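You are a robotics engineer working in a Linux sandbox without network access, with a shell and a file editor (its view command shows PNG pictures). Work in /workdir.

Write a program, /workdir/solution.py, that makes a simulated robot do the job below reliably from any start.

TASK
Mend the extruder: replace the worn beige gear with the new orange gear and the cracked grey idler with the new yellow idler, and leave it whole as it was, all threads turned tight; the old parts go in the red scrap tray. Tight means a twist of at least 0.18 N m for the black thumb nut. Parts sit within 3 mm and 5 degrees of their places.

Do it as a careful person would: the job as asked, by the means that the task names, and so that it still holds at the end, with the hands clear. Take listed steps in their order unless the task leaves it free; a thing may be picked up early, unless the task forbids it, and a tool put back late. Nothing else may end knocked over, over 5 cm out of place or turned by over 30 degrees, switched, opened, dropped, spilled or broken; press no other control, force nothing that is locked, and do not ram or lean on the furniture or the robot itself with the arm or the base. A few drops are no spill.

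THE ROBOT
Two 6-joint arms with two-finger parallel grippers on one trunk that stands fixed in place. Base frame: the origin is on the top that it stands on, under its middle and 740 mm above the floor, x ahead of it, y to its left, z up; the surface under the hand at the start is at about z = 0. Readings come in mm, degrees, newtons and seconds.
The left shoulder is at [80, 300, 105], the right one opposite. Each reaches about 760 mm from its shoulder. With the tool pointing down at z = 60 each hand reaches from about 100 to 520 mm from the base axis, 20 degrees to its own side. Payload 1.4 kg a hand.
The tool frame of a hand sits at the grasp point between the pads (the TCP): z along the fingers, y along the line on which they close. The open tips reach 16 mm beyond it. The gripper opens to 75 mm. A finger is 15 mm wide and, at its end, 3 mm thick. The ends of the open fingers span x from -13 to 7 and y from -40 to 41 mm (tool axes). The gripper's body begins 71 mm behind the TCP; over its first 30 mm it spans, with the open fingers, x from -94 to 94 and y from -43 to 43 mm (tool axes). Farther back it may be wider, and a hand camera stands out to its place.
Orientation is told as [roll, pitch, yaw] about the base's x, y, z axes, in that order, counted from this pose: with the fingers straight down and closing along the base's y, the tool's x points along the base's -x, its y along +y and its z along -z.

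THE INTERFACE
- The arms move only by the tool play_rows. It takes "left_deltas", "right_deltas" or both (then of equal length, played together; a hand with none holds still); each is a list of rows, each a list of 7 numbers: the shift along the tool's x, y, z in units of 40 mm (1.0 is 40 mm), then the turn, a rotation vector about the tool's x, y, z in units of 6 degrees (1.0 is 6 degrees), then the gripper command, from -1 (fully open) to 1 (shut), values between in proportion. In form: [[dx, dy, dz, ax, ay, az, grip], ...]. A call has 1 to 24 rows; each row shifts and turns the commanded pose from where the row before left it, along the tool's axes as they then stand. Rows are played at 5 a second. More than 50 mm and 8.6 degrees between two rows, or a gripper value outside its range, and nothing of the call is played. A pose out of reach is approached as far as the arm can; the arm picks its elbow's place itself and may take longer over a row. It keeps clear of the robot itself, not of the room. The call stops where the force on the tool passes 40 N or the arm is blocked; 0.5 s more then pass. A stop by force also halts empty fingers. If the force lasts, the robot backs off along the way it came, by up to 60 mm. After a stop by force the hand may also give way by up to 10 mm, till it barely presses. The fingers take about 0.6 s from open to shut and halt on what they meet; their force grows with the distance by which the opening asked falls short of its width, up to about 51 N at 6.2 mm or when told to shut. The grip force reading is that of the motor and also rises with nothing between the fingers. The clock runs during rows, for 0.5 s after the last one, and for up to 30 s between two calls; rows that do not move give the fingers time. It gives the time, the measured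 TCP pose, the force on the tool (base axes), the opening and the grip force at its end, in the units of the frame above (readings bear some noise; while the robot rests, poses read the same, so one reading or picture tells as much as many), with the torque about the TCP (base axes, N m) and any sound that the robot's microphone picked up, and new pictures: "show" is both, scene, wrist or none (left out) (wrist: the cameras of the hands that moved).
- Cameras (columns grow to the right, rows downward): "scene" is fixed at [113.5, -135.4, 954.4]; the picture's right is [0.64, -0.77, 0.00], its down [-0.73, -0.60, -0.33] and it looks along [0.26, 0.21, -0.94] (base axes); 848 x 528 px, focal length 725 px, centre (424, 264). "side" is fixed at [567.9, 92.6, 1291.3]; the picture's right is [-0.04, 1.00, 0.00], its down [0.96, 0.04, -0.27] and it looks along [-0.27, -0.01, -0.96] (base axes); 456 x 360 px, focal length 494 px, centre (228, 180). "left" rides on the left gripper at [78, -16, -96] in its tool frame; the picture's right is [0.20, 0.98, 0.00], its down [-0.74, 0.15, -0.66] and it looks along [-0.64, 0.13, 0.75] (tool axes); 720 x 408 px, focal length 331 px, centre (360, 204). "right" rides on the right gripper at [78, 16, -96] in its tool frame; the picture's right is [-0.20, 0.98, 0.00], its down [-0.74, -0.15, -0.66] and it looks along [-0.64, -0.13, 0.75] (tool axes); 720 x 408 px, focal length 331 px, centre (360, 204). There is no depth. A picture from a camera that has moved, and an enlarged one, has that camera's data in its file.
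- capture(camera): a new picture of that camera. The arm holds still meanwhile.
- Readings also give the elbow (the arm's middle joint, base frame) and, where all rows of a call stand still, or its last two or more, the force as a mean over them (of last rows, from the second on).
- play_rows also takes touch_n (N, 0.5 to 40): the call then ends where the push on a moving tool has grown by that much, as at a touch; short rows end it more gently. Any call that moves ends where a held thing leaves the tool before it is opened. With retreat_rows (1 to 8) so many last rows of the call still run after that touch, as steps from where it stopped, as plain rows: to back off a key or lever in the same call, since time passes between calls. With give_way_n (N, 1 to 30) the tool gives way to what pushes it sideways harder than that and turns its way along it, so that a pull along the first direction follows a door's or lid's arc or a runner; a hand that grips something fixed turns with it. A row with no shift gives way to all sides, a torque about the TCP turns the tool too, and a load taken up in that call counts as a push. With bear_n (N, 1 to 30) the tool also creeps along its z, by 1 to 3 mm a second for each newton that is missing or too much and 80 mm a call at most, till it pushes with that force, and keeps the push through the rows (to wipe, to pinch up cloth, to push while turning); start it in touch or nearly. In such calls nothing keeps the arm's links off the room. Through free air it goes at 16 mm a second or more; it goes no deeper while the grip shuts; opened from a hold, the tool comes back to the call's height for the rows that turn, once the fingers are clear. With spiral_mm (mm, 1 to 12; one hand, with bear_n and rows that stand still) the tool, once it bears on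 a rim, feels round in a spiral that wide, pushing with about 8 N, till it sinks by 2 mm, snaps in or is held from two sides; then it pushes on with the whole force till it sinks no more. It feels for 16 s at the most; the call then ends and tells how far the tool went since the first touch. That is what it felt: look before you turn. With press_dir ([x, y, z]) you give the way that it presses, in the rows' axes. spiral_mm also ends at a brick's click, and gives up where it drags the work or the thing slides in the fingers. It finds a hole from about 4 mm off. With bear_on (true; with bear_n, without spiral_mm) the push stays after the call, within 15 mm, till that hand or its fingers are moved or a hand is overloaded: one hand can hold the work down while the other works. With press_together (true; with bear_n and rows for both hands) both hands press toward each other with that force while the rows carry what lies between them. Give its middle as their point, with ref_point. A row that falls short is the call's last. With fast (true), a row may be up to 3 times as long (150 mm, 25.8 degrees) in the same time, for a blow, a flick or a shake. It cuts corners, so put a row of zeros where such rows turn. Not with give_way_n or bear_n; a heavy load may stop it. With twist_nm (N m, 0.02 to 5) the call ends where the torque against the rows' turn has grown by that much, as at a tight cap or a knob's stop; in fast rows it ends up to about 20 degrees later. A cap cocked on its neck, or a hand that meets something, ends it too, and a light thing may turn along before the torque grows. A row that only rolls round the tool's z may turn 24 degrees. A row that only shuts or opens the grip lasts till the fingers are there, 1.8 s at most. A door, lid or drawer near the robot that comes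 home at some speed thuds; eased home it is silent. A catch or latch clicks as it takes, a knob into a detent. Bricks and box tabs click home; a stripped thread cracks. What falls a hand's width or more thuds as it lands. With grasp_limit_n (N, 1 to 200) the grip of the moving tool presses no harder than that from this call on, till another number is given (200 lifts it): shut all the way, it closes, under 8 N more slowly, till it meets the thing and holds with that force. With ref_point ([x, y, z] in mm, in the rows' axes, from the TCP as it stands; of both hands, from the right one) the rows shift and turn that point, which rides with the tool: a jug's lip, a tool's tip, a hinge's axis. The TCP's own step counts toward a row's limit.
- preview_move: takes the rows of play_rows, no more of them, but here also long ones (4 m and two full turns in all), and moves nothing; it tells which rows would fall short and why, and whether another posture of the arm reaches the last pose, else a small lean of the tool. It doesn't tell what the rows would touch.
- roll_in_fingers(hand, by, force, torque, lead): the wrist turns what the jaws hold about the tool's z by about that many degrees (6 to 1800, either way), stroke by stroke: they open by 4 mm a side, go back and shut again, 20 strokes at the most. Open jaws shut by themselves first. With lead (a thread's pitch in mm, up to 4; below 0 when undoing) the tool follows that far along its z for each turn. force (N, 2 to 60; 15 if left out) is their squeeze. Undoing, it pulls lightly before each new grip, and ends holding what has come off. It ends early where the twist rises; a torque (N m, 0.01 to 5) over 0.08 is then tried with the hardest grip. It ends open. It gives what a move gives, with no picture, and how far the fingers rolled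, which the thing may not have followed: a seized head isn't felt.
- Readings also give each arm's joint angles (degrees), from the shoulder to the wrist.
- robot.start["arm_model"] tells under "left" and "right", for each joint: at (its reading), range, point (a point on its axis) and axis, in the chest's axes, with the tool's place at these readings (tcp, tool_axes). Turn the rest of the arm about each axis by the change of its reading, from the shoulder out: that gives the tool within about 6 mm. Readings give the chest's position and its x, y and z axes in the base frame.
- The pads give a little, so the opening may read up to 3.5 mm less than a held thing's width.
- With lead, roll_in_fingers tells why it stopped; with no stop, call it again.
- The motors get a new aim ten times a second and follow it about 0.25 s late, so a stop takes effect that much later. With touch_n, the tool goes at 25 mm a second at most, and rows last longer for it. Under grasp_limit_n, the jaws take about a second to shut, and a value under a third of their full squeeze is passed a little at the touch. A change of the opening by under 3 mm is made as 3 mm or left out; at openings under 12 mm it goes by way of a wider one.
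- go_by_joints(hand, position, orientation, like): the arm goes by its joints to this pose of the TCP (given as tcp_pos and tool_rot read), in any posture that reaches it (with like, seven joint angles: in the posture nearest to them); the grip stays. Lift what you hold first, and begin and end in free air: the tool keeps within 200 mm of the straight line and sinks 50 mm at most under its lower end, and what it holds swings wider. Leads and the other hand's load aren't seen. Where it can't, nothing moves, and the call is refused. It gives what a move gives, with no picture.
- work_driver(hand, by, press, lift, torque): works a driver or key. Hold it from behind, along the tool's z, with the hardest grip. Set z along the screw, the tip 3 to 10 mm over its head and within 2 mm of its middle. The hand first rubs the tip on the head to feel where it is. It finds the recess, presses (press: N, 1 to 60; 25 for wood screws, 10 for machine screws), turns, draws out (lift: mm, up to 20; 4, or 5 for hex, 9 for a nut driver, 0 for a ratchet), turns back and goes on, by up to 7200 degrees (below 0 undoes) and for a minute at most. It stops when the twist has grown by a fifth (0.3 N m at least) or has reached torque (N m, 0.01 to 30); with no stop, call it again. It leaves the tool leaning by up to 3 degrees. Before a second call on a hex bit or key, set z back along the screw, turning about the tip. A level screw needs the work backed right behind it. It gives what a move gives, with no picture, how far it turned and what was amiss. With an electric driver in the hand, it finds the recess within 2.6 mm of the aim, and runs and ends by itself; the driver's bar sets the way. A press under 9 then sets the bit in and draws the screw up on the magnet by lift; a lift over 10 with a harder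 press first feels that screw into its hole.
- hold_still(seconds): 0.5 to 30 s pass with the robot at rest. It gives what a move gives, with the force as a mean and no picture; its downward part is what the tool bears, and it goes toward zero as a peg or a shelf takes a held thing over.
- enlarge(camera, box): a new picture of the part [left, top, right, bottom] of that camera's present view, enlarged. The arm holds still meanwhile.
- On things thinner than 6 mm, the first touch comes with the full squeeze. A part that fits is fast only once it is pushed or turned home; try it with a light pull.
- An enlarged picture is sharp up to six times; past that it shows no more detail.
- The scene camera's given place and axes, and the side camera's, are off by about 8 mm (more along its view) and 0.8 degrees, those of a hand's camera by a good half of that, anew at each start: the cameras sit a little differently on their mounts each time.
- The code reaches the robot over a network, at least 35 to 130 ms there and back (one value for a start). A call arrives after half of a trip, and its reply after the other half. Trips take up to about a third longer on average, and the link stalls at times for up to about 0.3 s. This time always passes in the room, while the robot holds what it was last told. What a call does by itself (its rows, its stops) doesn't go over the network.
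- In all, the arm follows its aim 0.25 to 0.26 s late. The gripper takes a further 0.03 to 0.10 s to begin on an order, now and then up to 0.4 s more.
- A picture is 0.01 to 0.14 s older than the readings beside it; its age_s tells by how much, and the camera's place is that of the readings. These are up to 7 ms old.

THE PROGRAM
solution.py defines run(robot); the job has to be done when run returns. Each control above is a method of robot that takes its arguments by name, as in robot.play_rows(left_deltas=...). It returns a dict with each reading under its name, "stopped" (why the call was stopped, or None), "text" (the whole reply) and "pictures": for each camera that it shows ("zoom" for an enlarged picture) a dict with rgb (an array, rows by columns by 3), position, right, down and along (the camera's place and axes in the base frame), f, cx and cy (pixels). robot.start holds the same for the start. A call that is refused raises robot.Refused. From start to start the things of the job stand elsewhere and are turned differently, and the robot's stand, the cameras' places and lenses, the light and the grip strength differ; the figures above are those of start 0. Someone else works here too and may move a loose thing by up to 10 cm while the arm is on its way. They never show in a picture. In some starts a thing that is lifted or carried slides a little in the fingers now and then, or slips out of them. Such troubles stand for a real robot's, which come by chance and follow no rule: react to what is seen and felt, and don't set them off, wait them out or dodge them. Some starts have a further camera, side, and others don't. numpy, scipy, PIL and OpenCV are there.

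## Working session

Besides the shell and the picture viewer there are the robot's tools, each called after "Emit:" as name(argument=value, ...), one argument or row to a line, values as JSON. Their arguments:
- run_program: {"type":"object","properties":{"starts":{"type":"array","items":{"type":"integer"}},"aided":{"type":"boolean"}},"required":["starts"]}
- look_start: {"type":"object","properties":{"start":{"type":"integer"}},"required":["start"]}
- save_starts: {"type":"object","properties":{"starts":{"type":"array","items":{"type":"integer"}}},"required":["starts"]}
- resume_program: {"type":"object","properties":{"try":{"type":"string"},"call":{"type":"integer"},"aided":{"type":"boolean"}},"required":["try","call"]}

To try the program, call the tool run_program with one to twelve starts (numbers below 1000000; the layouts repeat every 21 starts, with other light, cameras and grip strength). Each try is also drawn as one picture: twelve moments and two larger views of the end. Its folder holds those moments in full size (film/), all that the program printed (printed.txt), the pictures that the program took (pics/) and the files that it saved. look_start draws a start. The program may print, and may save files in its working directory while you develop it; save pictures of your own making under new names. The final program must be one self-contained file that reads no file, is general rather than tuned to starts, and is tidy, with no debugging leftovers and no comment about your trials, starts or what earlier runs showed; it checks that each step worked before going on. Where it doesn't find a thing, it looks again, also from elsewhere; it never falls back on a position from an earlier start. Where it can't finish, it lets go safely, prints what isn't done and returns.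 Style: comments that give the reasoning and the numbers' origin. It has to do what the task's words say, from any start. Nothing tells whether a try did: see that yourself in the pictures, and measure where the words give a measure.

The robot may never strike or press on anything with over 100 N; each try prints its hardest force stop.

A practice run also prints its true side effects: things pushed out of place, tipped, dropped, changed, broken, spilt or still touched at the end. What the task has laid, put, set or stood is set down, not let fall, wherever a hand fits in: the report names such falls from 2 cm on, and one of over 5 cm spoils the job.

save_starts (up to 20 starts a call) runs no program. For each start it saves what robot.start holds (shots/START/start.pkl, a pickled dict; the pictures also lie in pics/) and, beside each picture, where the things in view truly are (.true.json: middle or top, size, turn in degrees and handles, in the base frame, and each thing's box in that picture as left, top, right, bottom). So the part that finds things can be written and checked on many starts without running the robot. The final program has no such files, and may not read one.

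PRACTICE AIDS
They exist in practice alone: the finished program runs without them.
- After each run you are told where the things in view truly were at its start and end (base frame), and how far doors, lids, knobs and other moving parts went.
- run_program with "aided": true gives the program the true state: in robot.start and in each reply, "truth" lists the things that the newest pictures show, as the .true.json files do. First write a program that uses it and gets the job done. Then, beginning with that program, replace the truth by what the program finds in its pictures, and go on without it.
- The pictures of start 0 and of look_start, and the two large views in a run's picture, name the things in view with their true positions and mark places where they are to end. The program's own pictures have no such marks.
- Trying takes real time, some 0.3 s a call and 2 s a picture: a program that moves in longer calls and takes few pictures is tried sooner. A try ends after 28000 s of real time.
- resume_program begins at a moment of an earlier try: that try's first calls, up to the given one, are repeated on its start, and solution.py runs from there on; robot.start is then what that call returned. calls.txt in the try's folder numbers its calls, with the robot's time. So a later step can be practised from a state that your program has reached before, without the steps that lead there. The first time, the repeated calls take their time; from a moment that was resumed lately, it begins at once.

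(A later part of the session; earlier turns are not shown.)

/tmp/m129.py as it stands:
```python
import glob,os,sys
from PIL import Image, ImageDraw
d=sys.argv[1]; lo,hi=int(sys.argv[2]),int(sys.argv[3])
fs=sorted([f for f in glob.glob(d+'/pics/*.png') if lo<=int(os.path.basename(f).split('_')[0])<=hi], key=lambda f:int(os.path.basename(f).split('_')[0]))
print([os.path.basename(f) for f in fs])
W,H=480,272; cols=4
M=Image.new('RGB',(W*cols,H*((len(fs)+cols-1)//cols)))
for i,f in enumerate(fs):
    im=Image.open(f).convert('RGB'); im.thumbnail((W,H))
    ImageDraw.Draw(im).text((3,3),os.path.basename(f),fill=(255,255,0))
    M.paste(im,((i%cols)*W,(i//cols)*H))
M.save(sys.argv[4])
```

View /tmp/last.png

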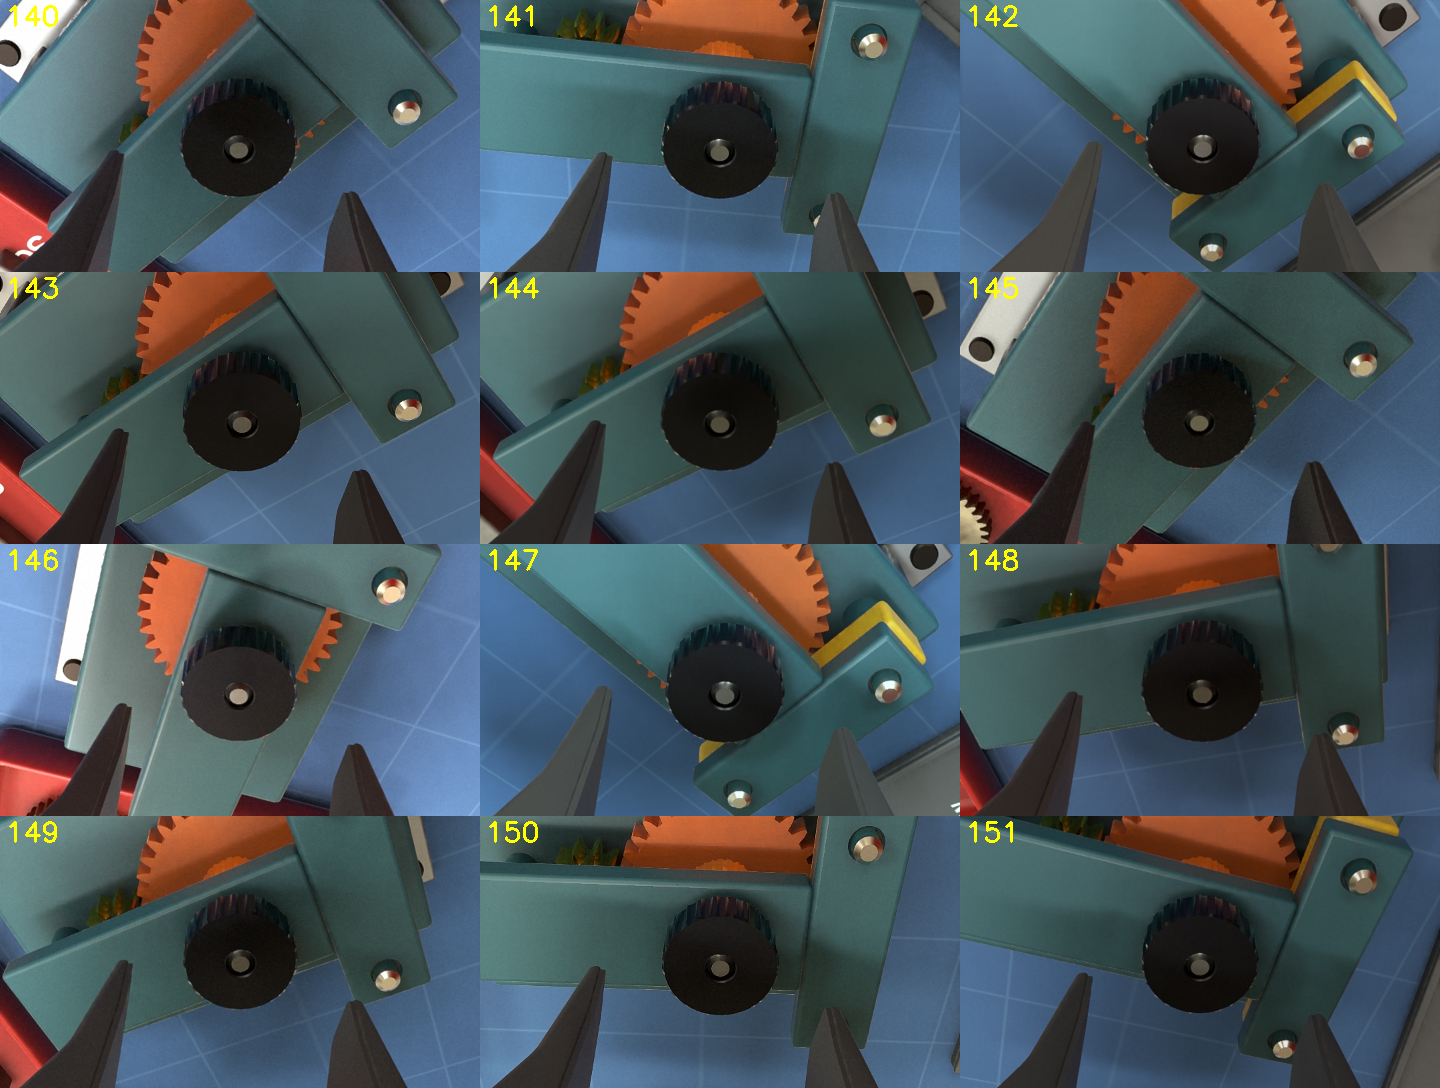

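```bash
cd /workdir && ls runs/089_start142/pics/*.png | sed 's/.*\///' | sort -n | tr '\n' ' '; python3 /tmp/m129.py runs/089_start142 440 640 /tmp/m142.png >/dev/null; python3 -c "
from PIL import Image
m=Image.open('/tmp/m142.png'); print(m.size); m.thumbnail((1500,1800)); m.save('/tmp/m142.png')"
```

```text
000_left.png 000_right.png 000_scene.png 000_side.png 005_left.png 010_left.png 012_left.png 015_left.png 017_left.png 020_left.png 022_left.png 030_left.png 038_left.png 047_left.png 057_left.png 058_zoom.png 152_left.png 153_zoom.png 159_left.png 177_left.png 178_zoom.png 186_left.png 187_zoom.png 191_left.png 207_left.png 208_zoom.png 216_left.png 217_zoom.png 222_left.png 233_left.png 234_zoom.png 243_left.png 251_left.png 252_zoom.png 260_left.png 261_zoom.png 266_left.png 281_left.png 282_zoom.png 291_left.png 301_left.png 311_left.png 312_zoom.png 314_left.png 315_zoom.png 323_left.png 324_zoom.png 329_left.png 330_zoom.png 344_left.png 345_zoom.png 356_left.png 365_left.png 366_zoom.png 377_left.png 387_left.png 394_left.png 396_left.png 398_left.png 400_left.png 402_left.png 404_left.png 413_left.png 427_left.png 428_zoom.png 436_left.png 437_zoom.png 445_left.png 463_left.png 473_left.png 474_zoom.png 482_left.png 483_zoom.png 488_left.png 489_zoom.png 492_left.png 493_zoom.png 496_left.png 497_zoom.png 500_left.png 501_zoom.png 511_left.png 512_zoom.png 521_left.png 532_left.png 533_zoom.png 552_left.png 553_left.png 554_zoom.png 565_left.png 566_zoom.png 575_left.png 576_zoom.png 581_left.png 582_zoom.png 585_left.png 586_zoom.png 595_left.png 596_zoom.png 607_left.png 619_left.png 620_zoom.png 628_left.png 629_zoom.png 633_left.png 634_zoom.png 643_left.png 644_zoom.png 652_left.png 653_zoom.png 765_left.png 766_zoom.png (1920, 2720)
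```

View /tmp/m142.png

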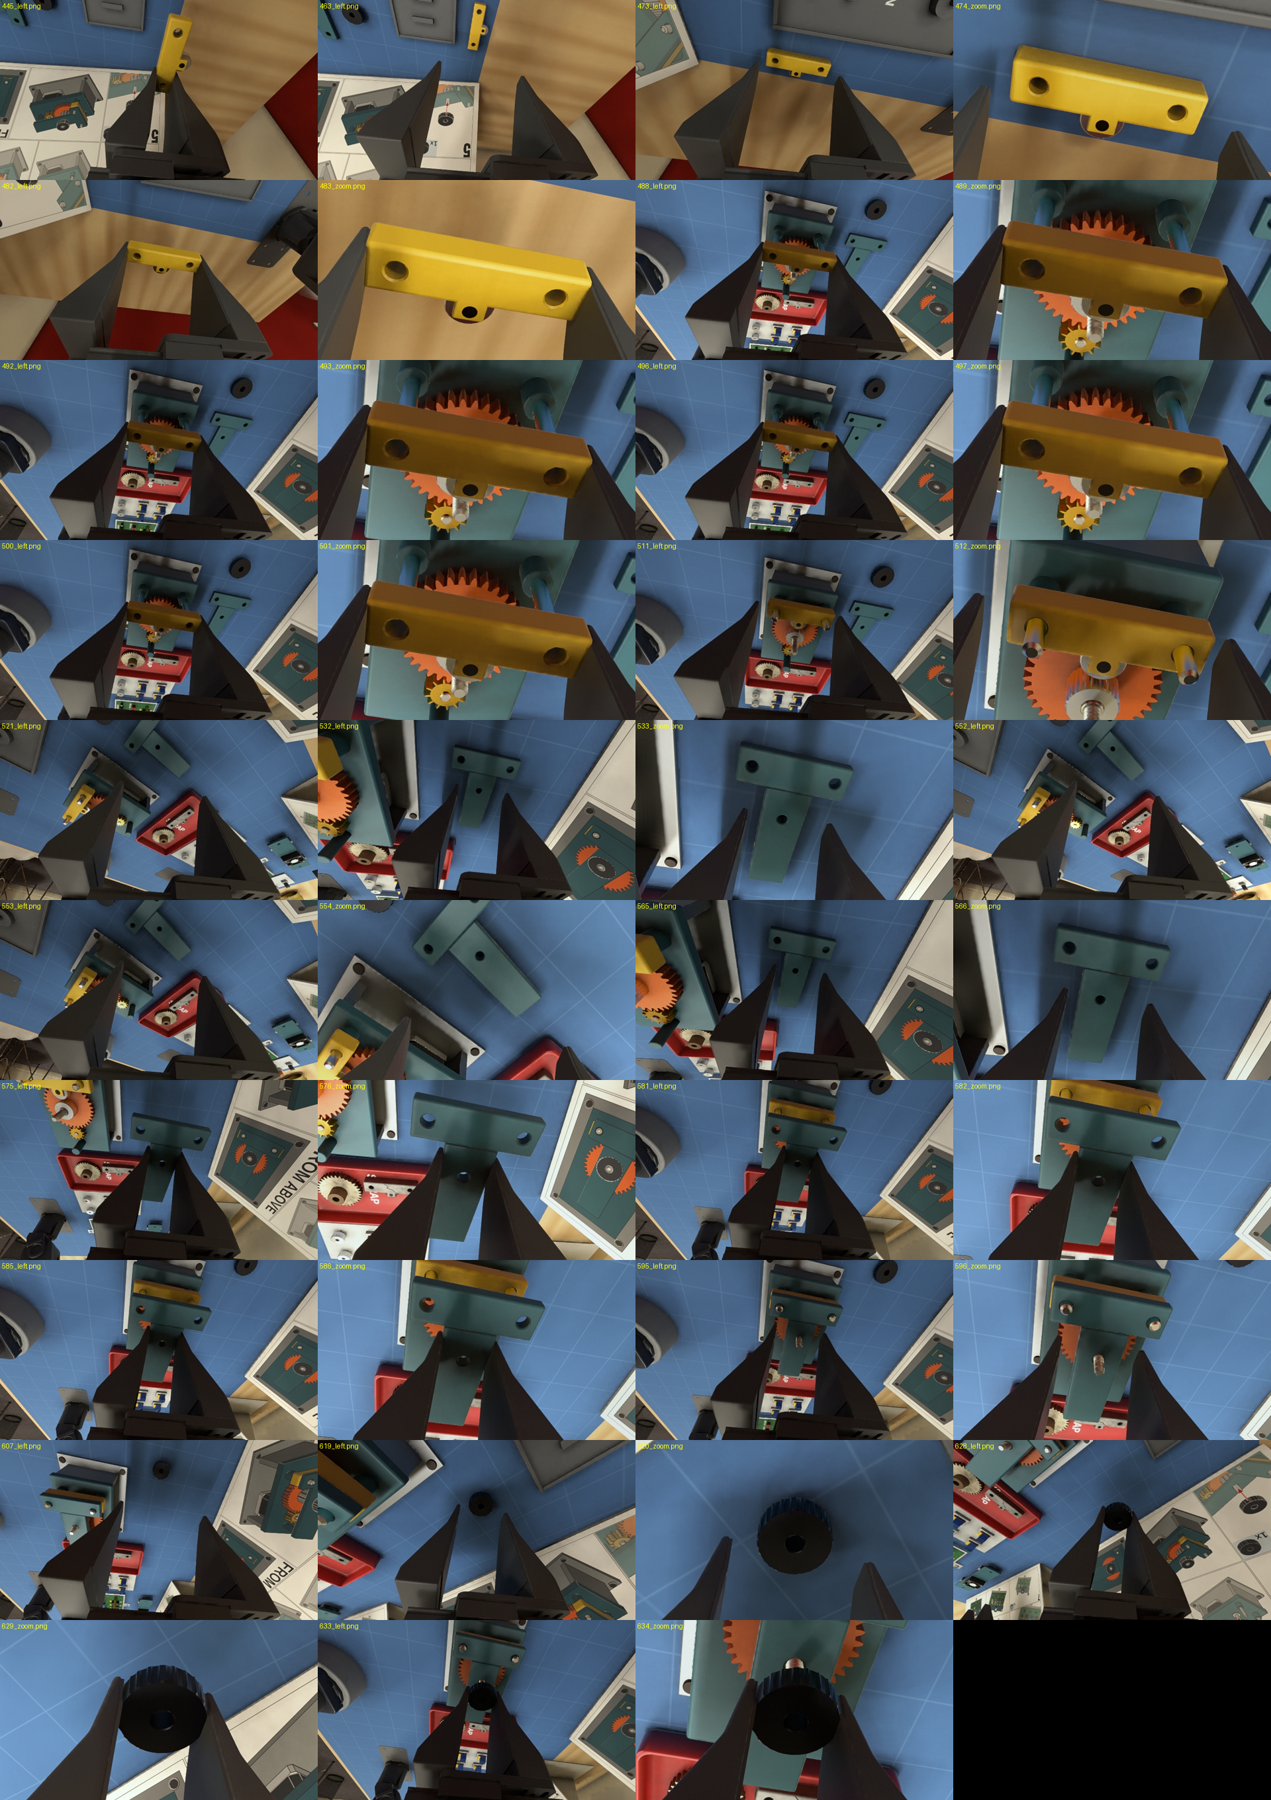

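```bash
cd /workdir && sed -n 1,545p solution.py
```

```text
"""Mends the extruder with the left arm and its hand camera.

The thumb nut and the cover come off and are laid aside, the old idler and gear go in the scrap tray,
the new ones go on, and the cover and the nut go back. The arm's readings are some degrees off, so
each grasp and each fit is lined up by what the camera shows of the fingers, the part and its place.
"""
import re
from contextlib import suppress
from functools import lru_cache
from itertools import product

import cv2
import numpy as np
from scipy.spatial.transform import Rotation

# ------------------------------------------------------------------------------------------------
# Poses: 4 x 4 matrices, in mm and degrees throughout
# ------------------------------------------------------------------------------------------------

X, Y, Z = np.eye(3)
DOWN = np.diag([-1.0, 1.0, -1.0])   # the tool's axes at roll = pitch = yaw = 0


def rotvec(v):
    return cv2.Rodrigues(np.radians(np.asarray(v, float)))[0]


def turn_of(T):
    return Rotation.from_matrix(T[:3, :3]).as_rotvec(degrees=True)


def pose(p=(0, 0, 0), R=np.eye(3)):
    T = np.eye(4)
    T[:3, :3], T[:3, 3] = R, p
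    return T


def spin(yaw):
    return pose(R=rotvec(yaw * Z))


def inv(T):
    return pose(-T[:3, :3].T @ T[:3, 3], T[:3, :3].T)


def apply(T, p):
    return np.asarray(p, float) @ T[:3, :3].T + T[:3, 3]


def unit(v):
    return v / np.maximum(np.linalg.norm(v, axis=-1, keepdims=True), 1e-9)


def nudged(T, x, pivot=np.zeros(3)):
    """T shifted by x[:3] and turned by x[3:] about the pivot, all in T's own axes."""
    return T @ pose(pivot + x[:3], rotvec(x[3:])) @ pose(-pivot)


def nudge_between(A, B, pivot=np.zeros(3)):
    D = inv(A) @ B
    return np.r_[apply(D, pivot) - pivot, turn_of(D)]


def raised(T, height):
    return pose(height * Z) @ T


def wrapped(angle):
    return (angle + 180) % 360 - 180


def tilt_of(T):
    return np.degrees(np.arccos(np.clip(T[2, 2], -1, 1)))


def yaw_of(T):
    return np.degrees(np.arctan2(T[1, 0] - T[0, 1], T[0, 0] + T[1, 1]))


def levelled(T):
    return pose(T[:3, 3]) @ spin(yaw_of(T))


def lying_flat(T, within):
    """Level, either way up, if it is within that many degrees of it."""
    over = pose(R=DOWN) if tilt_of(T) > 90 else pose()
    return levelled(T @ over) @ over if tilt_of(T @ over) < within else T


# ------------------------------------------------------------------------------------------------
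# Shapes: things are built of convex solids, which tell what they hide and where their edges are
# ------------------------------------------------------------------------------------------------

METAL, MAT, WOOD, TEAL, ORANGE, YELLOW, RED, BEIGE, BLACK, GREY, WHITE = range(11)


class Solid:
    """Bounding planes, and edge samples as (point, direction, one face's normal, the other's)."""

    def __init__(self, colour, normals, offsets, edges, bevel=0.0, weight=1.0, barrel=None):
        self.colour, self.bevel, self.weight, self.barrel = colour, bevel, weight, barrel
        self.normals, self.offsets = np.array(normals, float), np.array(offsets, float)
        self.edges = np.concatenate(edges)


def line(p, q, face, other, step, trim):
    length = max(np.linalg.norm(q - p) - 2 * trim, 0.0)
    n = int(round(length / step))
    along = (np.arange(n)[:, None] + 0.5) / max(n, 1) - 0.5
    rest = [np.tile(v, (n, 1)) for v in (unit(q - p), face, other)]
    return np.stack([(p + q) / 2 + along * length * unit(q - p)] + rest, axis=1)


def prism(colour, low, high, bevel=0.0, weight=1.0, step=2.5, ends=True, sides=True):
    """The solid between two level outlines with the same number of corners."""
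    low, high = np.array(low, float), np.array(high, float)
    middle, n = (low.mean(0) + high.mean(0)) / 2, len(low)
    walls = unit(np.cross(np.roll(low, -1, 0) - low, high - low))
    walls *= np.sign((walls * (low - middle)).sum(1))[:, None]
    edges = [np.zeros((0, 4, 3))]
    for k in range(n):
        if sides:
            edges.append(line(low[k], high[k], walls[k - 1], walls[k], step, bevel))
        if ends:
            edges.append(line(low[k], low[(k + 1) % n], walls[k], -Z, step, bevel))
            edges.append(line(high[k], high[(k + 1) % n], walls[k], Z, step, bevel))
    offsets = np.r_[(walls * low).sum(1), high[0, 2], -low[0, 2]]
    return Solid(colour, np.r_[walls, [Z, -Z]], offsets, edges, bevel, weight)


def oblong(x, y, z):
    return [(x[0], y[0], z), (x[1], y[0], z), (x[1], y[1], z), (x[0], y[1], z)]


def box(colour, x, y, z, bevel=0.0, weight=1.0, step=2.5):
    return prism(colour, oblong(x, y, z[0]), oblong(x, y, z[1]), bevel, weight, step)


def ring(x, y, r, z, n, face):
    a = (np.arange(n) + 0.5) * 2 * np.pi / n
    out = np.c_[np.cos(a), np.sin(a), 0 * a]
    return np.stack([[x, y, z] + r * out, np.cross(Z, out), np.tile(face * Z, (n, 1)), out], axis=1)


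def cylinder(colour, x, y, r, z, bevel=0.0, weight=1.0):
    n, out = int(np.clip(4 * r, 14, 60)), ring(0, 0, 1, 0, 16, 1)[:, 0]
    return Solid(colour, np.r_[out, [Z, -Z]], np.r_[out[:, :2] @ [x, y] + r, z[1], -z[0]],
                 [ring(x, y, r, z[1], n, 1), ring(x, y, r, z[0], n, -1)], bevel, weight,
                 (x, y, r, z[0] + bevel, z[1] - bevel))


def hole(x, y, z, top, bottom, weight=1.0):
    """A hole's rims, by their radii, on a part that is z high. Its planes enclose nothing, so it hides nothing."""
    rims = np.concatenate([ring(x, y, r, at, 16, face) for r, at, face in ((top, z, 1), (bottom, 0, -1)) if r])
    rims[:, 3] = 0.02 * rims[:, 3] - rims[:, 2]
    return Solid(METAL, [Z, -Z], [-9, -9], [rims], weight=weight)


class Shape:
    """Solids gathered into arrays. Each piece is (solids, where their origin lies)."""

    def __init__(self, *pieces):
        placed = [(s, np.array(at, float)) for solids, at in pieces for s in solids]
        self.colour, self.bevel, self.weight = (
            np.array([getattr(s, name) for s, _ in placed]) for name in ('colour', 'bevel', 'weight'))
        self.normals = np.concatenate([s.normals for s, _ in placed])
        self.offsets = np.concatenate([s.offsets + s.normals @ at for s, at in placed])
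        self.starts = np.cumsum([0] + [len(s.offsets) for s, _ in placed[:-1]])
        self.edges = np.concatenate([s.edges + np.outer([1, 0, 0, 0], at) for s, at in placed])
        self.owner = np.concatenate([np.full(len(s.edges), k) for k, (s, _) in enumerate(placed)])
        self.barrels = [(k, s.barrel + np.r_[at[:2], 0, at[2], at[2]])
                        for k, (s, at) in enumerate(placed) if s.barrel]
        self.points = self.edges[:, 0]
        self.middle = (self.points.min(0) + self.points.max(0)) / 2

    def depths(self, T, rays, grow=0.0):
        """For each ray from the camera and each solid, the depth at which it enters (or inf)."""
        rate = (rays @ T[:3, :3] @ self.normals.T + 1e-9).astype(np.float32)
        t = (self.offsets + grow - self.normals @ inv(T)[:3, 3]).astype(np.float32) / rate
        enter = np.maximum.reduceat(np.where(rate < 0, t, 0), self.starts, axis=1)
        leave = np.minimum.reduceat(np.where(rate > 0, t, np.inf), self.starts, axis=1)
        return np.where(enter < leave, enter, np.inf)

    def distance(self, points):
        """How far points lie outside the shape, at the least; negative inside."""
        beyond = points @ self.normals.T - self.offsets
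        return np.maximum.reduceat(beyond, self.starts, axis=1).min(axis=1)

    def outline(self, eye):
        """The edges that face the eye: points, outward directions, is it a silhouette, solid."""
        p, along, a, b = self.edges.transpose(1, 0, 2)
        bevel = self.bevel[self.owner, None]
        p = p - bevel * (a + b)
        ray = unit(p - eye)
        sees_a, sees_b = (ray * a).sum(1) < 0, (ray * b).sum(1) < 0
        out = unit(np.cross(along, ray))
        out *= np.where((out * (a + b)).sum(1) < 0, -1, 1)[:, None]
        rim = sees_a != sees_b
        p = p + bevel * np.where(rim[:, None], out, unit(a + b))
        rows = [np.c_[p, out, rim, self.owner][sees_a | sees_b]]
        for k, (x, y, r, z0, z1) in self.barrels:
            to, z = eye[:2] - [x, y], np.arange(z0 + 1.5, z1 - 1, 2.0)
            half = np.arccos(min(1.0, r / np.hypot(*to)))
            for angle in np.arctan2(to[1], to[0]) + np.array([half, -half]):
                out = np.tile([np.cos(angle), np.sin(angle), 0], (len(z), 1))
                rows.append(np.c_[out[:, :2] * r + [x, y], z, out, z * 0 + 1, z * 0 + k])
        rows = np.concatenate(rows)
        rows = rows[self.weight[rows[:, 7].astype(int)] > 0]
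        return rows[:, :3], rows[:, 3:6], rows[:, 6] > 0, rows[:, 7].astype(int)


# ------------------------------------------------------------------------------------------------
# Seeing: colours in a picture, and fitting a shape's edges to it
# ------------------------------------------------------------------------------------------------

MAT_COLOUR = np.array([0.74, 1.0, 1.32])   # the blue mat under neutral light; it sets the white balance


def hue_saturation(rgb):
    hsv = cv2.cvtColor(np.ascontiguousarray(rgb, np.float32), cv2.COLOR_RGB2HSV)
    return hsv[..., 0], hsv[..., 1], hsv[..., 2]


def closed(mask, size):
    return cv2.morphologyEx(mask.astype(np.uint8), cv2.MORPH_CLOSE, np.ones((size, size))) > 0


def opened(mask, size):
    return ~closed(~mask, size)


def colours_of(rgb, white):
    """A colour class for each pixel of a picture that is scaled so that the mat's green is 1.
    The bounds lie between the hues of the things' own colours; the first rule that holds counts."""
    h, s, v = hue_saturation(rgb)
    r, g, b = rgb.transpose(2, 0, 1)
    rules = [(ORANGE, (h > 11) & (h < 34) & (r > 1.45 * g) & (s > 0.52) & (v > 0.45)),
             (YELLOW, (h > 33) & (h < 75) & (g > 1.9 * b) & (v > 0.45)),
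             (RED, ((h <= 11) | (h > 340)) & (s > 0.35) & (v > 0.55)),
             (MAT, (h > 201) & (h < 228) & (s > np.where(v > 0.7, 0.28, 0.36)) & (v > 0.4)),
             (TEAL, (h > 145) & (h < 200) & (s > 0.13) & (v > 0.3)),
             (BLACK, v < 0.6),
             (WOOD, (h > 25) & (h < 60) & (s > 0.38)),
             (BEIGE, (h > 20) & (h < 65) & (s > 0.17)),
             (WHITE, v > white)]
    return np.select([mask for _, mask in rules], [c for c, _ in rules], GREY).astype(np.uint8)


def shows_as(classes, colour):
    """Plain colours fall in several classes, with the light and with what their gloss mirrors."""
    plain = {BLACK: (BLACK, GREY), GREY: (BLACK, GREY, BEIGE, WOOD, WHITE), BEIGE: (GREY, BEIGE, WOOD, WHITE)}
    return np.isin(classes, plain.get(colour, colour))


class View:
    """A picture of the hand's camera. `mat` is the mat's colour as last seen, in case none shows."""

    def __init__(self, picture, mat):
        self.rgb = np.asarray(picture['rgb']).astype(np.float32)
        self.f, self.centre = float(picture['f']), np.array([picture['cx'], picture['cy']]) - 0.5
        self.size = np.array(self.rgb.shape[1::-1])
        smooth = cv2.GaussianBlur(self.rgb, (0, 0), 0.8)
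        h, s, v = hue_saturation(smooth)
        blue = (h > 198) & (h < 235) & (s > 0.33) & (v > 50)
        self.mat = np.median(smooth[blue], axis=0) if blue.mean() > 0.06 else mat
        self.colours = colours_of(smooth * MAT_COLOUR / self.mat, min(1.5, 235 / self.mat[1]))

    def project(self, p):
        return self.centre + self.f * p[..., :2] / np.maximum(p[..., 2:], 1.0)

    def rays(self, uv):
        uv = np.asarray(uv, float)
        return np.concatenate([(uv - self.centre) / self.f, np.ones(uv.shape[:-1] + (1,))], axis=-1)

    def holds(self, uv, margin=0):
        return ((uv >= margin) & (uv <= self.size - 1 - margin)).all(axis=-1)

    def colour_at(self, uv):
        u, v = np.moveaxis(np.clip(np.round(uv), 0, self.size - 1).astype(int), -1, 0)
        return self.colours[v, u]


def first_hit(scene, rays, grow=0.0):
    """Depth and colour of what each ray meets first in the scene: [(shape, pose in the camera)]."""
    depth, colour = np.full(len(rays), np.inf), np.full(len(rays), -1)
    for shape, T in scene:
        d = shape.depths(T, rays, grow)
        nearer = d.min(1) < depth
        depth[nearer], colour[nearer] = d.min(1)[nearer], shape.colour[d.argmin(1)][nearer]
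    return depth, colour


def visible_edges(view, shape, T, others):
    """The shape's edge samples that the view shows, with their pixels, normals and backgrounds."""
    p, out, rim, owner = shape.outline(inv(T)[:3, 3])
    seen = apply(T, p)
    keep = view.holds(view.project(seen), 4) & (seen[:, 2] > 20)
    p, out, rim, owner, seen = (a[keep] for a in (p, out, rim, owner, seen))
    own = shape.depths(T, seen / seen[:, 2:], -0.3)
    own[np.arange(len(p)), owner] = np.inf
    # Other things count as 1 mm larger, so that their edges are not taken for this one's.
    keep = np.minimum(own.min(1), first_hit(others, seen / seen[:, 2:], 1.0)[0] + 3) > seen[:, 2] - 0.5
    p, out, rim, owner, seen = (a[keep] for a in (p, out, rim, owner, seen))
    uv = view.project(seen)
    normal = unit(view.project(seen + 0.1 * out @ T[:3, :3].T) - uv)
    behind = first_hit([(shape, T)] + list(others), view.rays(uv + 3 * normal))[1]
    return p, uv, normal, rim, owner, behind


def edge_candidates(view, uv, normal, colour, contrasts, reach):
    """The four likeliest edges along each normal: their offsets in pixels and scores up to 1."""
    s = np.arange(-reach - 3, reach + 4)
    across = uv[:, None] + s[:, None] * normal[:, None]
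    along = normal[:, None, ::-1] * [-1, 1]
    profile = sum(cv2.remap(view.rgb, (across + k * along).astype(np.float32), None, cv2.INTER_LINEAR,
                            borderMode=cv2.BORDER_REPLICATE) for k in (-2, -1, 0, 1, 2)) / 5
    slope = np.linalg.norm(profile[:, 3:-1] - profile[:, 1:-3], axis=2)
    before, here, after = slope[:, :-2], slope[:, 1:-1], slope[:, 2:]
    offset = s[3:-3] + np.clip(0.5 * (before - after) / np.minimum(before - 2 * here + after, -1e-6), -0.5, 0.5)
    # Strength by ratios, so that exposure doesn't matter; a change of tint counts more than one of shade.
    log = np.log(profile + 10)
    change = log[:, 5:-1] - log[:, 1:-5]
    shade = change.mean(2)
    strength = np.sqrt(0.5 * shade ** 2 + 3 * ((change - shade[..., None]) ** 2).sum(2))
    score = np.clip((strength - 0.03) / 0.17, 0, 1) * ((here >= before) & (here > after))
    # A coloured solid must show its colour inside the edge, and lose it outside if the background differs.
    shown, colour_2d = view.colour_at(across), colour[:, None]
    own = (shown == colour_2d) * 0.5
    akin = own + ((shown == ORANGE) & (colour_2d == YELLOW)) * 0.5   # the idler's side mirrors the gear
    inside, outside = akin[:, :-6] + akin[:, 1:-5], own[:, 5:-1] + own[:, 6:]
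    vivid = np.isin(colour, (TEAL, ORANGE, YELLOW, RED))
    score[vivid] *= 0.1 + 0.9 * inside[vivid]
    score[vivid & contrasts] *= 1 - 0.9 * outside[vivid & contrasts]
    dark = (colour == BLACK) & contrasts
    score[dark] *= np.where(shade[dark] > 0, 1, 0.2)
    best = np.argsort(-score * np.exp(-0.5 * (offset / reach) ** 2), axis=1)[:, :4]
    return np.take_along_axis(offset, best, 1), np.take_along_axis(score, best, 1)


class Fit:
    """The pose of a shape that best explains the edges in some views from one place of the camera.

    sights: [(view, shape, other things that may hide it)]; guess: its pose in the camera's axes;
    spread: the guess's standard deviations along and about the shape's axes, turning about pivot.
    Gives pose, quality (the share of its outline that the views bear out), the weighted number of
    outline samples in view, and information (the inverse covariance, by the views alone).
    Shadows and gloss cost a true fit up to 0.4 of its outline, and clutter lends a false one up to
    a third; the bounds that are set on quality lie between the two.
    """

    def __init__(self, sights, guess, spread, pivot=None):
        self.guess, self.spread = guess, np.array(spread, float)
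        self.pivot = sights[0][1].middle if pivot is None else pivot
        self.pose, self.quality, self.samples, self.information = guess, 0.0, 0.0, np.zeros((6, 6))
        view, shape, _ = sights[0]
        doubt = self.spread[:2].max() + np.radians(self.spread[3:].max()) * 15
        reach = int(np.clip(2.5 * doubt * view.f / max(apply(guess, shape.middle)[2], 50), 6, 45))
        if self.improve(sights[:1], reach, 32):
            for reach, tries in ((8, 8), (4, 1), (3, 1)):
                self.improve(sights, reach, tries)

    def measure(self, view, shape, others, reach):
        p, uv, normal, rim, owner, behind = visible_edges(view, shape, self.pose, others)
        if not len(p):
            return np.zeros((0, 6)), np.zeros((0, 4)), np.zeros((0, 4)), np.zeros(0)
        colour = shape.colour[owner]
        contrasts = rim & (behind != colour)
        offset, score = edge_candidates(view, uv, normal, colour, contrasts, reach)
        seen = apply(self.pose, p)
        pull = np.c_[normal, -(normal * seen[:, :2]).sum(1) / seen[:, 2]] * view.f / seen[:, 2:]
        pull = pull @ self.pose[:3, :3]
        weight = shape.weight[owner] * np.where(contrasts, 1, np.where(rim, 0.5, 0.25))
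        return np.c_[pull, np.radians(np.cross(p - self.pivot, pull))], offset, score, weight

    def improve(self, sights, reach, tries):
        """Anneals several starting poses toward the edges within reach, and keeps the best."""
        J, offset, score, weight = (np.concatenate(a) for a in zip(*(self.measure(*s, reach) for s in sights)))
        if len(J) < 12:
            return False
        prior, home = np.diag(self.spread ** -2), nudge_between(self.pose, self.guess, self.pivot)
        scatter = np.linalg.inv(prior + J.T @ J / len(J) * (4 / reach) ** 2)
        x = np.random.default_rng(0).multivariate_normal(np.zeros(6), 2 * scatter, tries)
        x[0] = 0
        squares = (J[:, :, None] * J[:, None]).reshape(-1, 36)
        for sigma in np.geomspace(reach / 3, max(0.8, reach / 16), 8):
            near = score * np.exp(-0.5 * ((offset - (x @ J.T)[..., None]) / sigma) ** 2)
            total = near.sum(2)
            # Neighbouring samples share their errors, so each counts as twice as noisy as it looks.
            w = weight * total / (total + 0.15) / (2 * sigma) ** 2
            information = (w @ squares).reshape(-1, 6, 6)
            pulled = (w * (near * offset).sum(2) / (total + 1e-9)) @ J + prior @ home
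            x = np.linalg.solve(information + prior, pulled[..., None])[..., 0]
        merit = 0.3 * np.log1p(total / 0.3) @ weight - 0.5 * (((x - home) / self.spread) ** 2).sum(1)
        best = merit.argmax()
        close = np.abs(offset - (J @ x[best])[:, None]) < 1.5
        self.pose, self.samples = nudged(self.pose, x[best], self.pivot), weight.sum()
        self.quality = (score * close).max(1) @ weight / self.samples
        self.information = information[best]
        return True


def colour_match(view, shape, T, colour, others):
    """Share of the shape's visible area of this colour that has it in the view, and that area in px."""
    uv = view.project(apply(T, shape.points))
    low, high = np.maximum(uv.min(0), 0), np.minimum(uv.max(0), view.size - 1)
    if (high - low).min() < 4:
        return 0.0, 0.0
    grid = np.stack(np.meshgrid(*np.linspace(low, high, 28).T), -1).reshape(-1, 2)
    depth, expected = first_hit([(shape, T)], view.rays(grid), -0.5)
    grid = grid[(expected == colour) & (depth < first_hit(others, view.rays(grid), 0.5)[0])]
    if len(grid) < 8:
        return 0.0, 0.0
    shown = view.colour_at(grid)
    shaded = min((shown == BLACK).mean(), 0.5) if colour == TEAL else 0   # teal shows as black in the shade
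    return shows_as(shown, colour).mean() / (1 - shaded), len(grid) * np.prod(high - low) / 27 ** 2


def ring_contrast(view, T, radius):
    """The step in colour across three quarters of a circle within 0.8 mm of a pose's origin (in the camera).
    Grain, and the blur of other edges, show as much just outside the circle, so that is taken off."""
    log = np.log(cv2.GaussianBlur(view.rgb, (0, 0), 0.1 * view.f / T[2, 3]) + 10)
    centres = np.array([[(x, y, 0)] for x, y in product(np.linspace(-0.8, 0.8, 17), repeat=2)])
    ways = np.array([spin(angle)[:3, 0] for angle in range(0, 360, 8)])
    inner, outer, beyond = (cv2.remap(log, np.float32(view.project(apply(T, centres + (radius + out) * ways))),
                                      None, cv2.INTER_LINEAR) for out in (-0.25, 0.25, 0.75))
    steps = np.linalg.norm(inner - outer, axis=2) - 2 * np.linalg.norm(outer - beyond, axis=2)
    return np.percentile(steps, 25, axis=1).max()


class Patches:
    """Where a view shows a colour that the known things in it don't account for."""

    def __init__(self, view, colour, known):
        self.view, self.colour = view, colour
        coarse = np.dstack(np.meshgrid(*[np.arange(2, size, 4) for size in view.size]))
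        depth, theirs = first_hit(known, view.rays(coarse.reshape(-1, 2)), 2.5)
        self.depth, self.unclear = (
            cv2.resize(np.float32(a).reshape(coarse.shape[:2]), tuple(view.size), interpolation=cv2.INTER_NEAREST)
            for a in (depth, shows_as(theirs, colour) | (theirs == METAL) | (depth < 140) & (theirs == BLACK)))
        self.mask = shows_as(view.colours, colour) & (self.unclear == 0)

    def blobs(self):
        mask = opened(self.mask, 3)
        count, labels = cv2.connectedComponents(cv2.dilate(mask.astype(np.uint8), np.ones((7, 7))))
        blobs = [np.argwhere((labels == k) & mask)[:, ::-1] for k in range(1, count)]
        return [blob for blob in blobs if len(blob) > 60]

    def overlap(self, shape, T, corners):
        """How well a pose (in the camera) covers what lies within the corners, and its offset from that in px."""
        view = self.view
        uv = np.r_[np.clip(view.project(apply(T, shape.points[::3])), 0, view.size - 1), corners]
        grid = np.stack(np.meshgrid(*np.linspace(uv.min(0), uv.max(0), 24).T), -1).reshape(-1, 2)
        (u, v), (depth, colour) = grid.T.astype(int), first_hit([(shape, T)], view.rays(grid))
        tells = (self.unclear[v, u] == 0) & ((depth < self.depth[v, u] + 8) | np.isinf(depth)) & (colour != METAL)
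        expected, found = tells & (colour == self.colour), tells & self.mask[v, u]
        if not expected.any() or not found.any():
            return 0.0, np.zeros(2)
        return (expected & found).sum() / (expected | found).sum(), grid[found].mean(0) - grid[expected].mean(0)


# ------------------------------------------------------------------------------------------------
# The things of the job, measured from pictures. The extruder's origin is on the table under its
# shaft, with y toward the idler's pins. A loose part has these axes too, and its origin on its
# underside.
# ------------------------------------------------------------------------------------------------

def both(make):
    return [make(side) for side in (-1, 1)]


FRAME = [box(GREY, (-50, 50), (-78, 58), (0, 5), 0.5, step=4),
         *[cylinder(BLACK, x, y, 4.25, (5, 7), weight=0.6) for x in (-43, 43) for y in (-70.5, 50.5)],
         *[box(METAL, (-36, 36), y, (5, 44), 1, 0.4, 4) for y in ((38, 46), (-68, -60))],
         box(METAL, (-21, 21), (-56, -14), (10, 44), weight=0),                     # motor
         box(TEAL, (-38, 38), (-70, 48), (44, 54), 2, step=3),                      # deck
         cylinder(METAL, 0, -35, 11, (55, 65), weight=0),                           # pinion
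         cylinder(TEAL, 0, -54, 5, (54, 80), weight=0.5),                           # post
         *both(lambda side: cylinder(TEAL, 24 * side, 30, 6, (54, 67), weight=0.5)),
         *both(lambda side: cylinder(METAL, 24 * side, 30, 3, (67, 92), 0.8)),      # pins
         cylinder(METAL, 0, 0, 4, (54, 80)), cylinder(METAL, 0, 0, 3, (80, 101), 0.5)]

TRAY = [box(RED, (-84, 84), (-49, 49), (0, 24), 2, step=5)]
# Its walls are 4 mm thick. For keeping clear they count as 3 mm more each way, as a touch would shift the tray.
TRAY_WALLS = Shape(([*both(lambda side: box(RED, sorted((77 * side, 87 * side)), (-52, 52), (0, 27))),
                     *both(lambda side: box(RED, (-87, 87), sorted((42 * side, 52 * side)), (0, 27)))], (0, 0, 0)))
TRAY_FLOOR = 4.0


TOOTH = 360 / 34   # degrees from one of the gear's teeth to the next
HUB = [cylinder(METAL, 0, 0, 9.9, (10.6, 24)), hole(0, 0, 24, 4.2, 5.3)]


def gear_solids(colour):
    """As it looks from afar, where the teeth blur into a rim."""
    return [cylinder(colour, 0, 0, 26, (0.5, 10.6)), *HUB]


def toothed_solids(colour):
    """The teeth taper to a point over their lowest 2 mm, which hardly show."""
    tooth = [[(23.5, -1.5, z), (27, -0.53, z), (27, 0.53, z), (23.5, 1.5, z)] for z in (2, 10.6)]
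    teeth = [prism(colour, *apply(spin(k * TOOTH), tooth), step=1.5, sides=False) for k in range(34)]
    return [cylinder(colour, 0, 0, 24, (0, 10.6), weight=0), *HUB, *teeth]


def idler_solids(colour):
    """The roller turns between two tabs. The top shows its axle, and the underside has wider countersinks."""
    return [box(colour, (-33, 33), (-8, 8), (0, 13), 1.2, step=2),
            *[box(colour, (-4.3, 4.3), (-13.7, -7), z, 0.4, step=1.5) for z in ((0, 2.5), (10.5, 13))],
            cylinder(METAL, 0, -10, 8, (3, 10), weight=0.7), hole(0, -10, 13, 2.4, 0, 2),
            *both(lambda side: hole(24 * side, 0, 13, 3.7, 4.3, 2))]


COVER = [box(TEAL, (-14, 14), (-60, 20), (0, 8), 1, step=2), box(TEAL, (-32, 32), (20, 40), (0, 8), 1, step=2),
         hole(0, 0, 8, 3.7, 3.5), *both(lambda side: hole(24 * side, 30, 8, 3.8, 4.6, 2))]

NUT = [cylinder(BLACK, 0, 0, 12.7, (4, 13)), cylinder(BLACK, 0, 0, 7, (0, 4)), hole(0, 0, 13, 3.45, 3.5, 2)]
PITCH = 1.0    # the stud is an M6
THREAD = 5.5   # how high over its seat the nut stands where the thread begins

# A finger's outline in the tool's axes: z, how far it reaches back along x, and its thickness.
FINGER = [(16, -6.7, 2.3), (13, -9.7, 3.0), (4, -19.1, 4.7), (-6, -27.2, 6.15), (-18, -37.1, 10.1),
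          (-30, -46.7, 15.3), (-42, -82, 20.2), (-52, -95, 24.3)]


def hand_shape(opening, *more):
    """The fingers and their slide, which is what the hand's camera sees of it."""
    solids = [box(BLACK, (-97, 7), (-62, 62), (-110, -54), weight=0, step=12), *more]
    for side in (-1, 1):
        levels = [oblong((back, 6.2), side * (opening / 2 + np.array([0.04 * (16 - z), thick])), z)
                  for z, back, thick in FINGER]
        solids += [prism(BLACK, low, high, step=1.5, ends=high is levels[0])
                   for high, low in zip(levels, levels[1:])]
    return Shape((solids, (0, 0, 0)))


@lru_cache
def whole_hand(opening):
    """With the camera and the wrist, for keeping clear of things."""
    return hand_shape(min(opening, 75), box(BLACK, (-94, 97), (-43, 43), (-116, -71), step=5),
                      box(BLACK, (-90, 2), (-46, 46), (-230, -110), step=10))


# ------------------------------------------------------------------------------------------------
# The left arm. All moves are planned in joint angles, where its friction and its errors live.
# ------------------------------------------------------------------------------------------------
```

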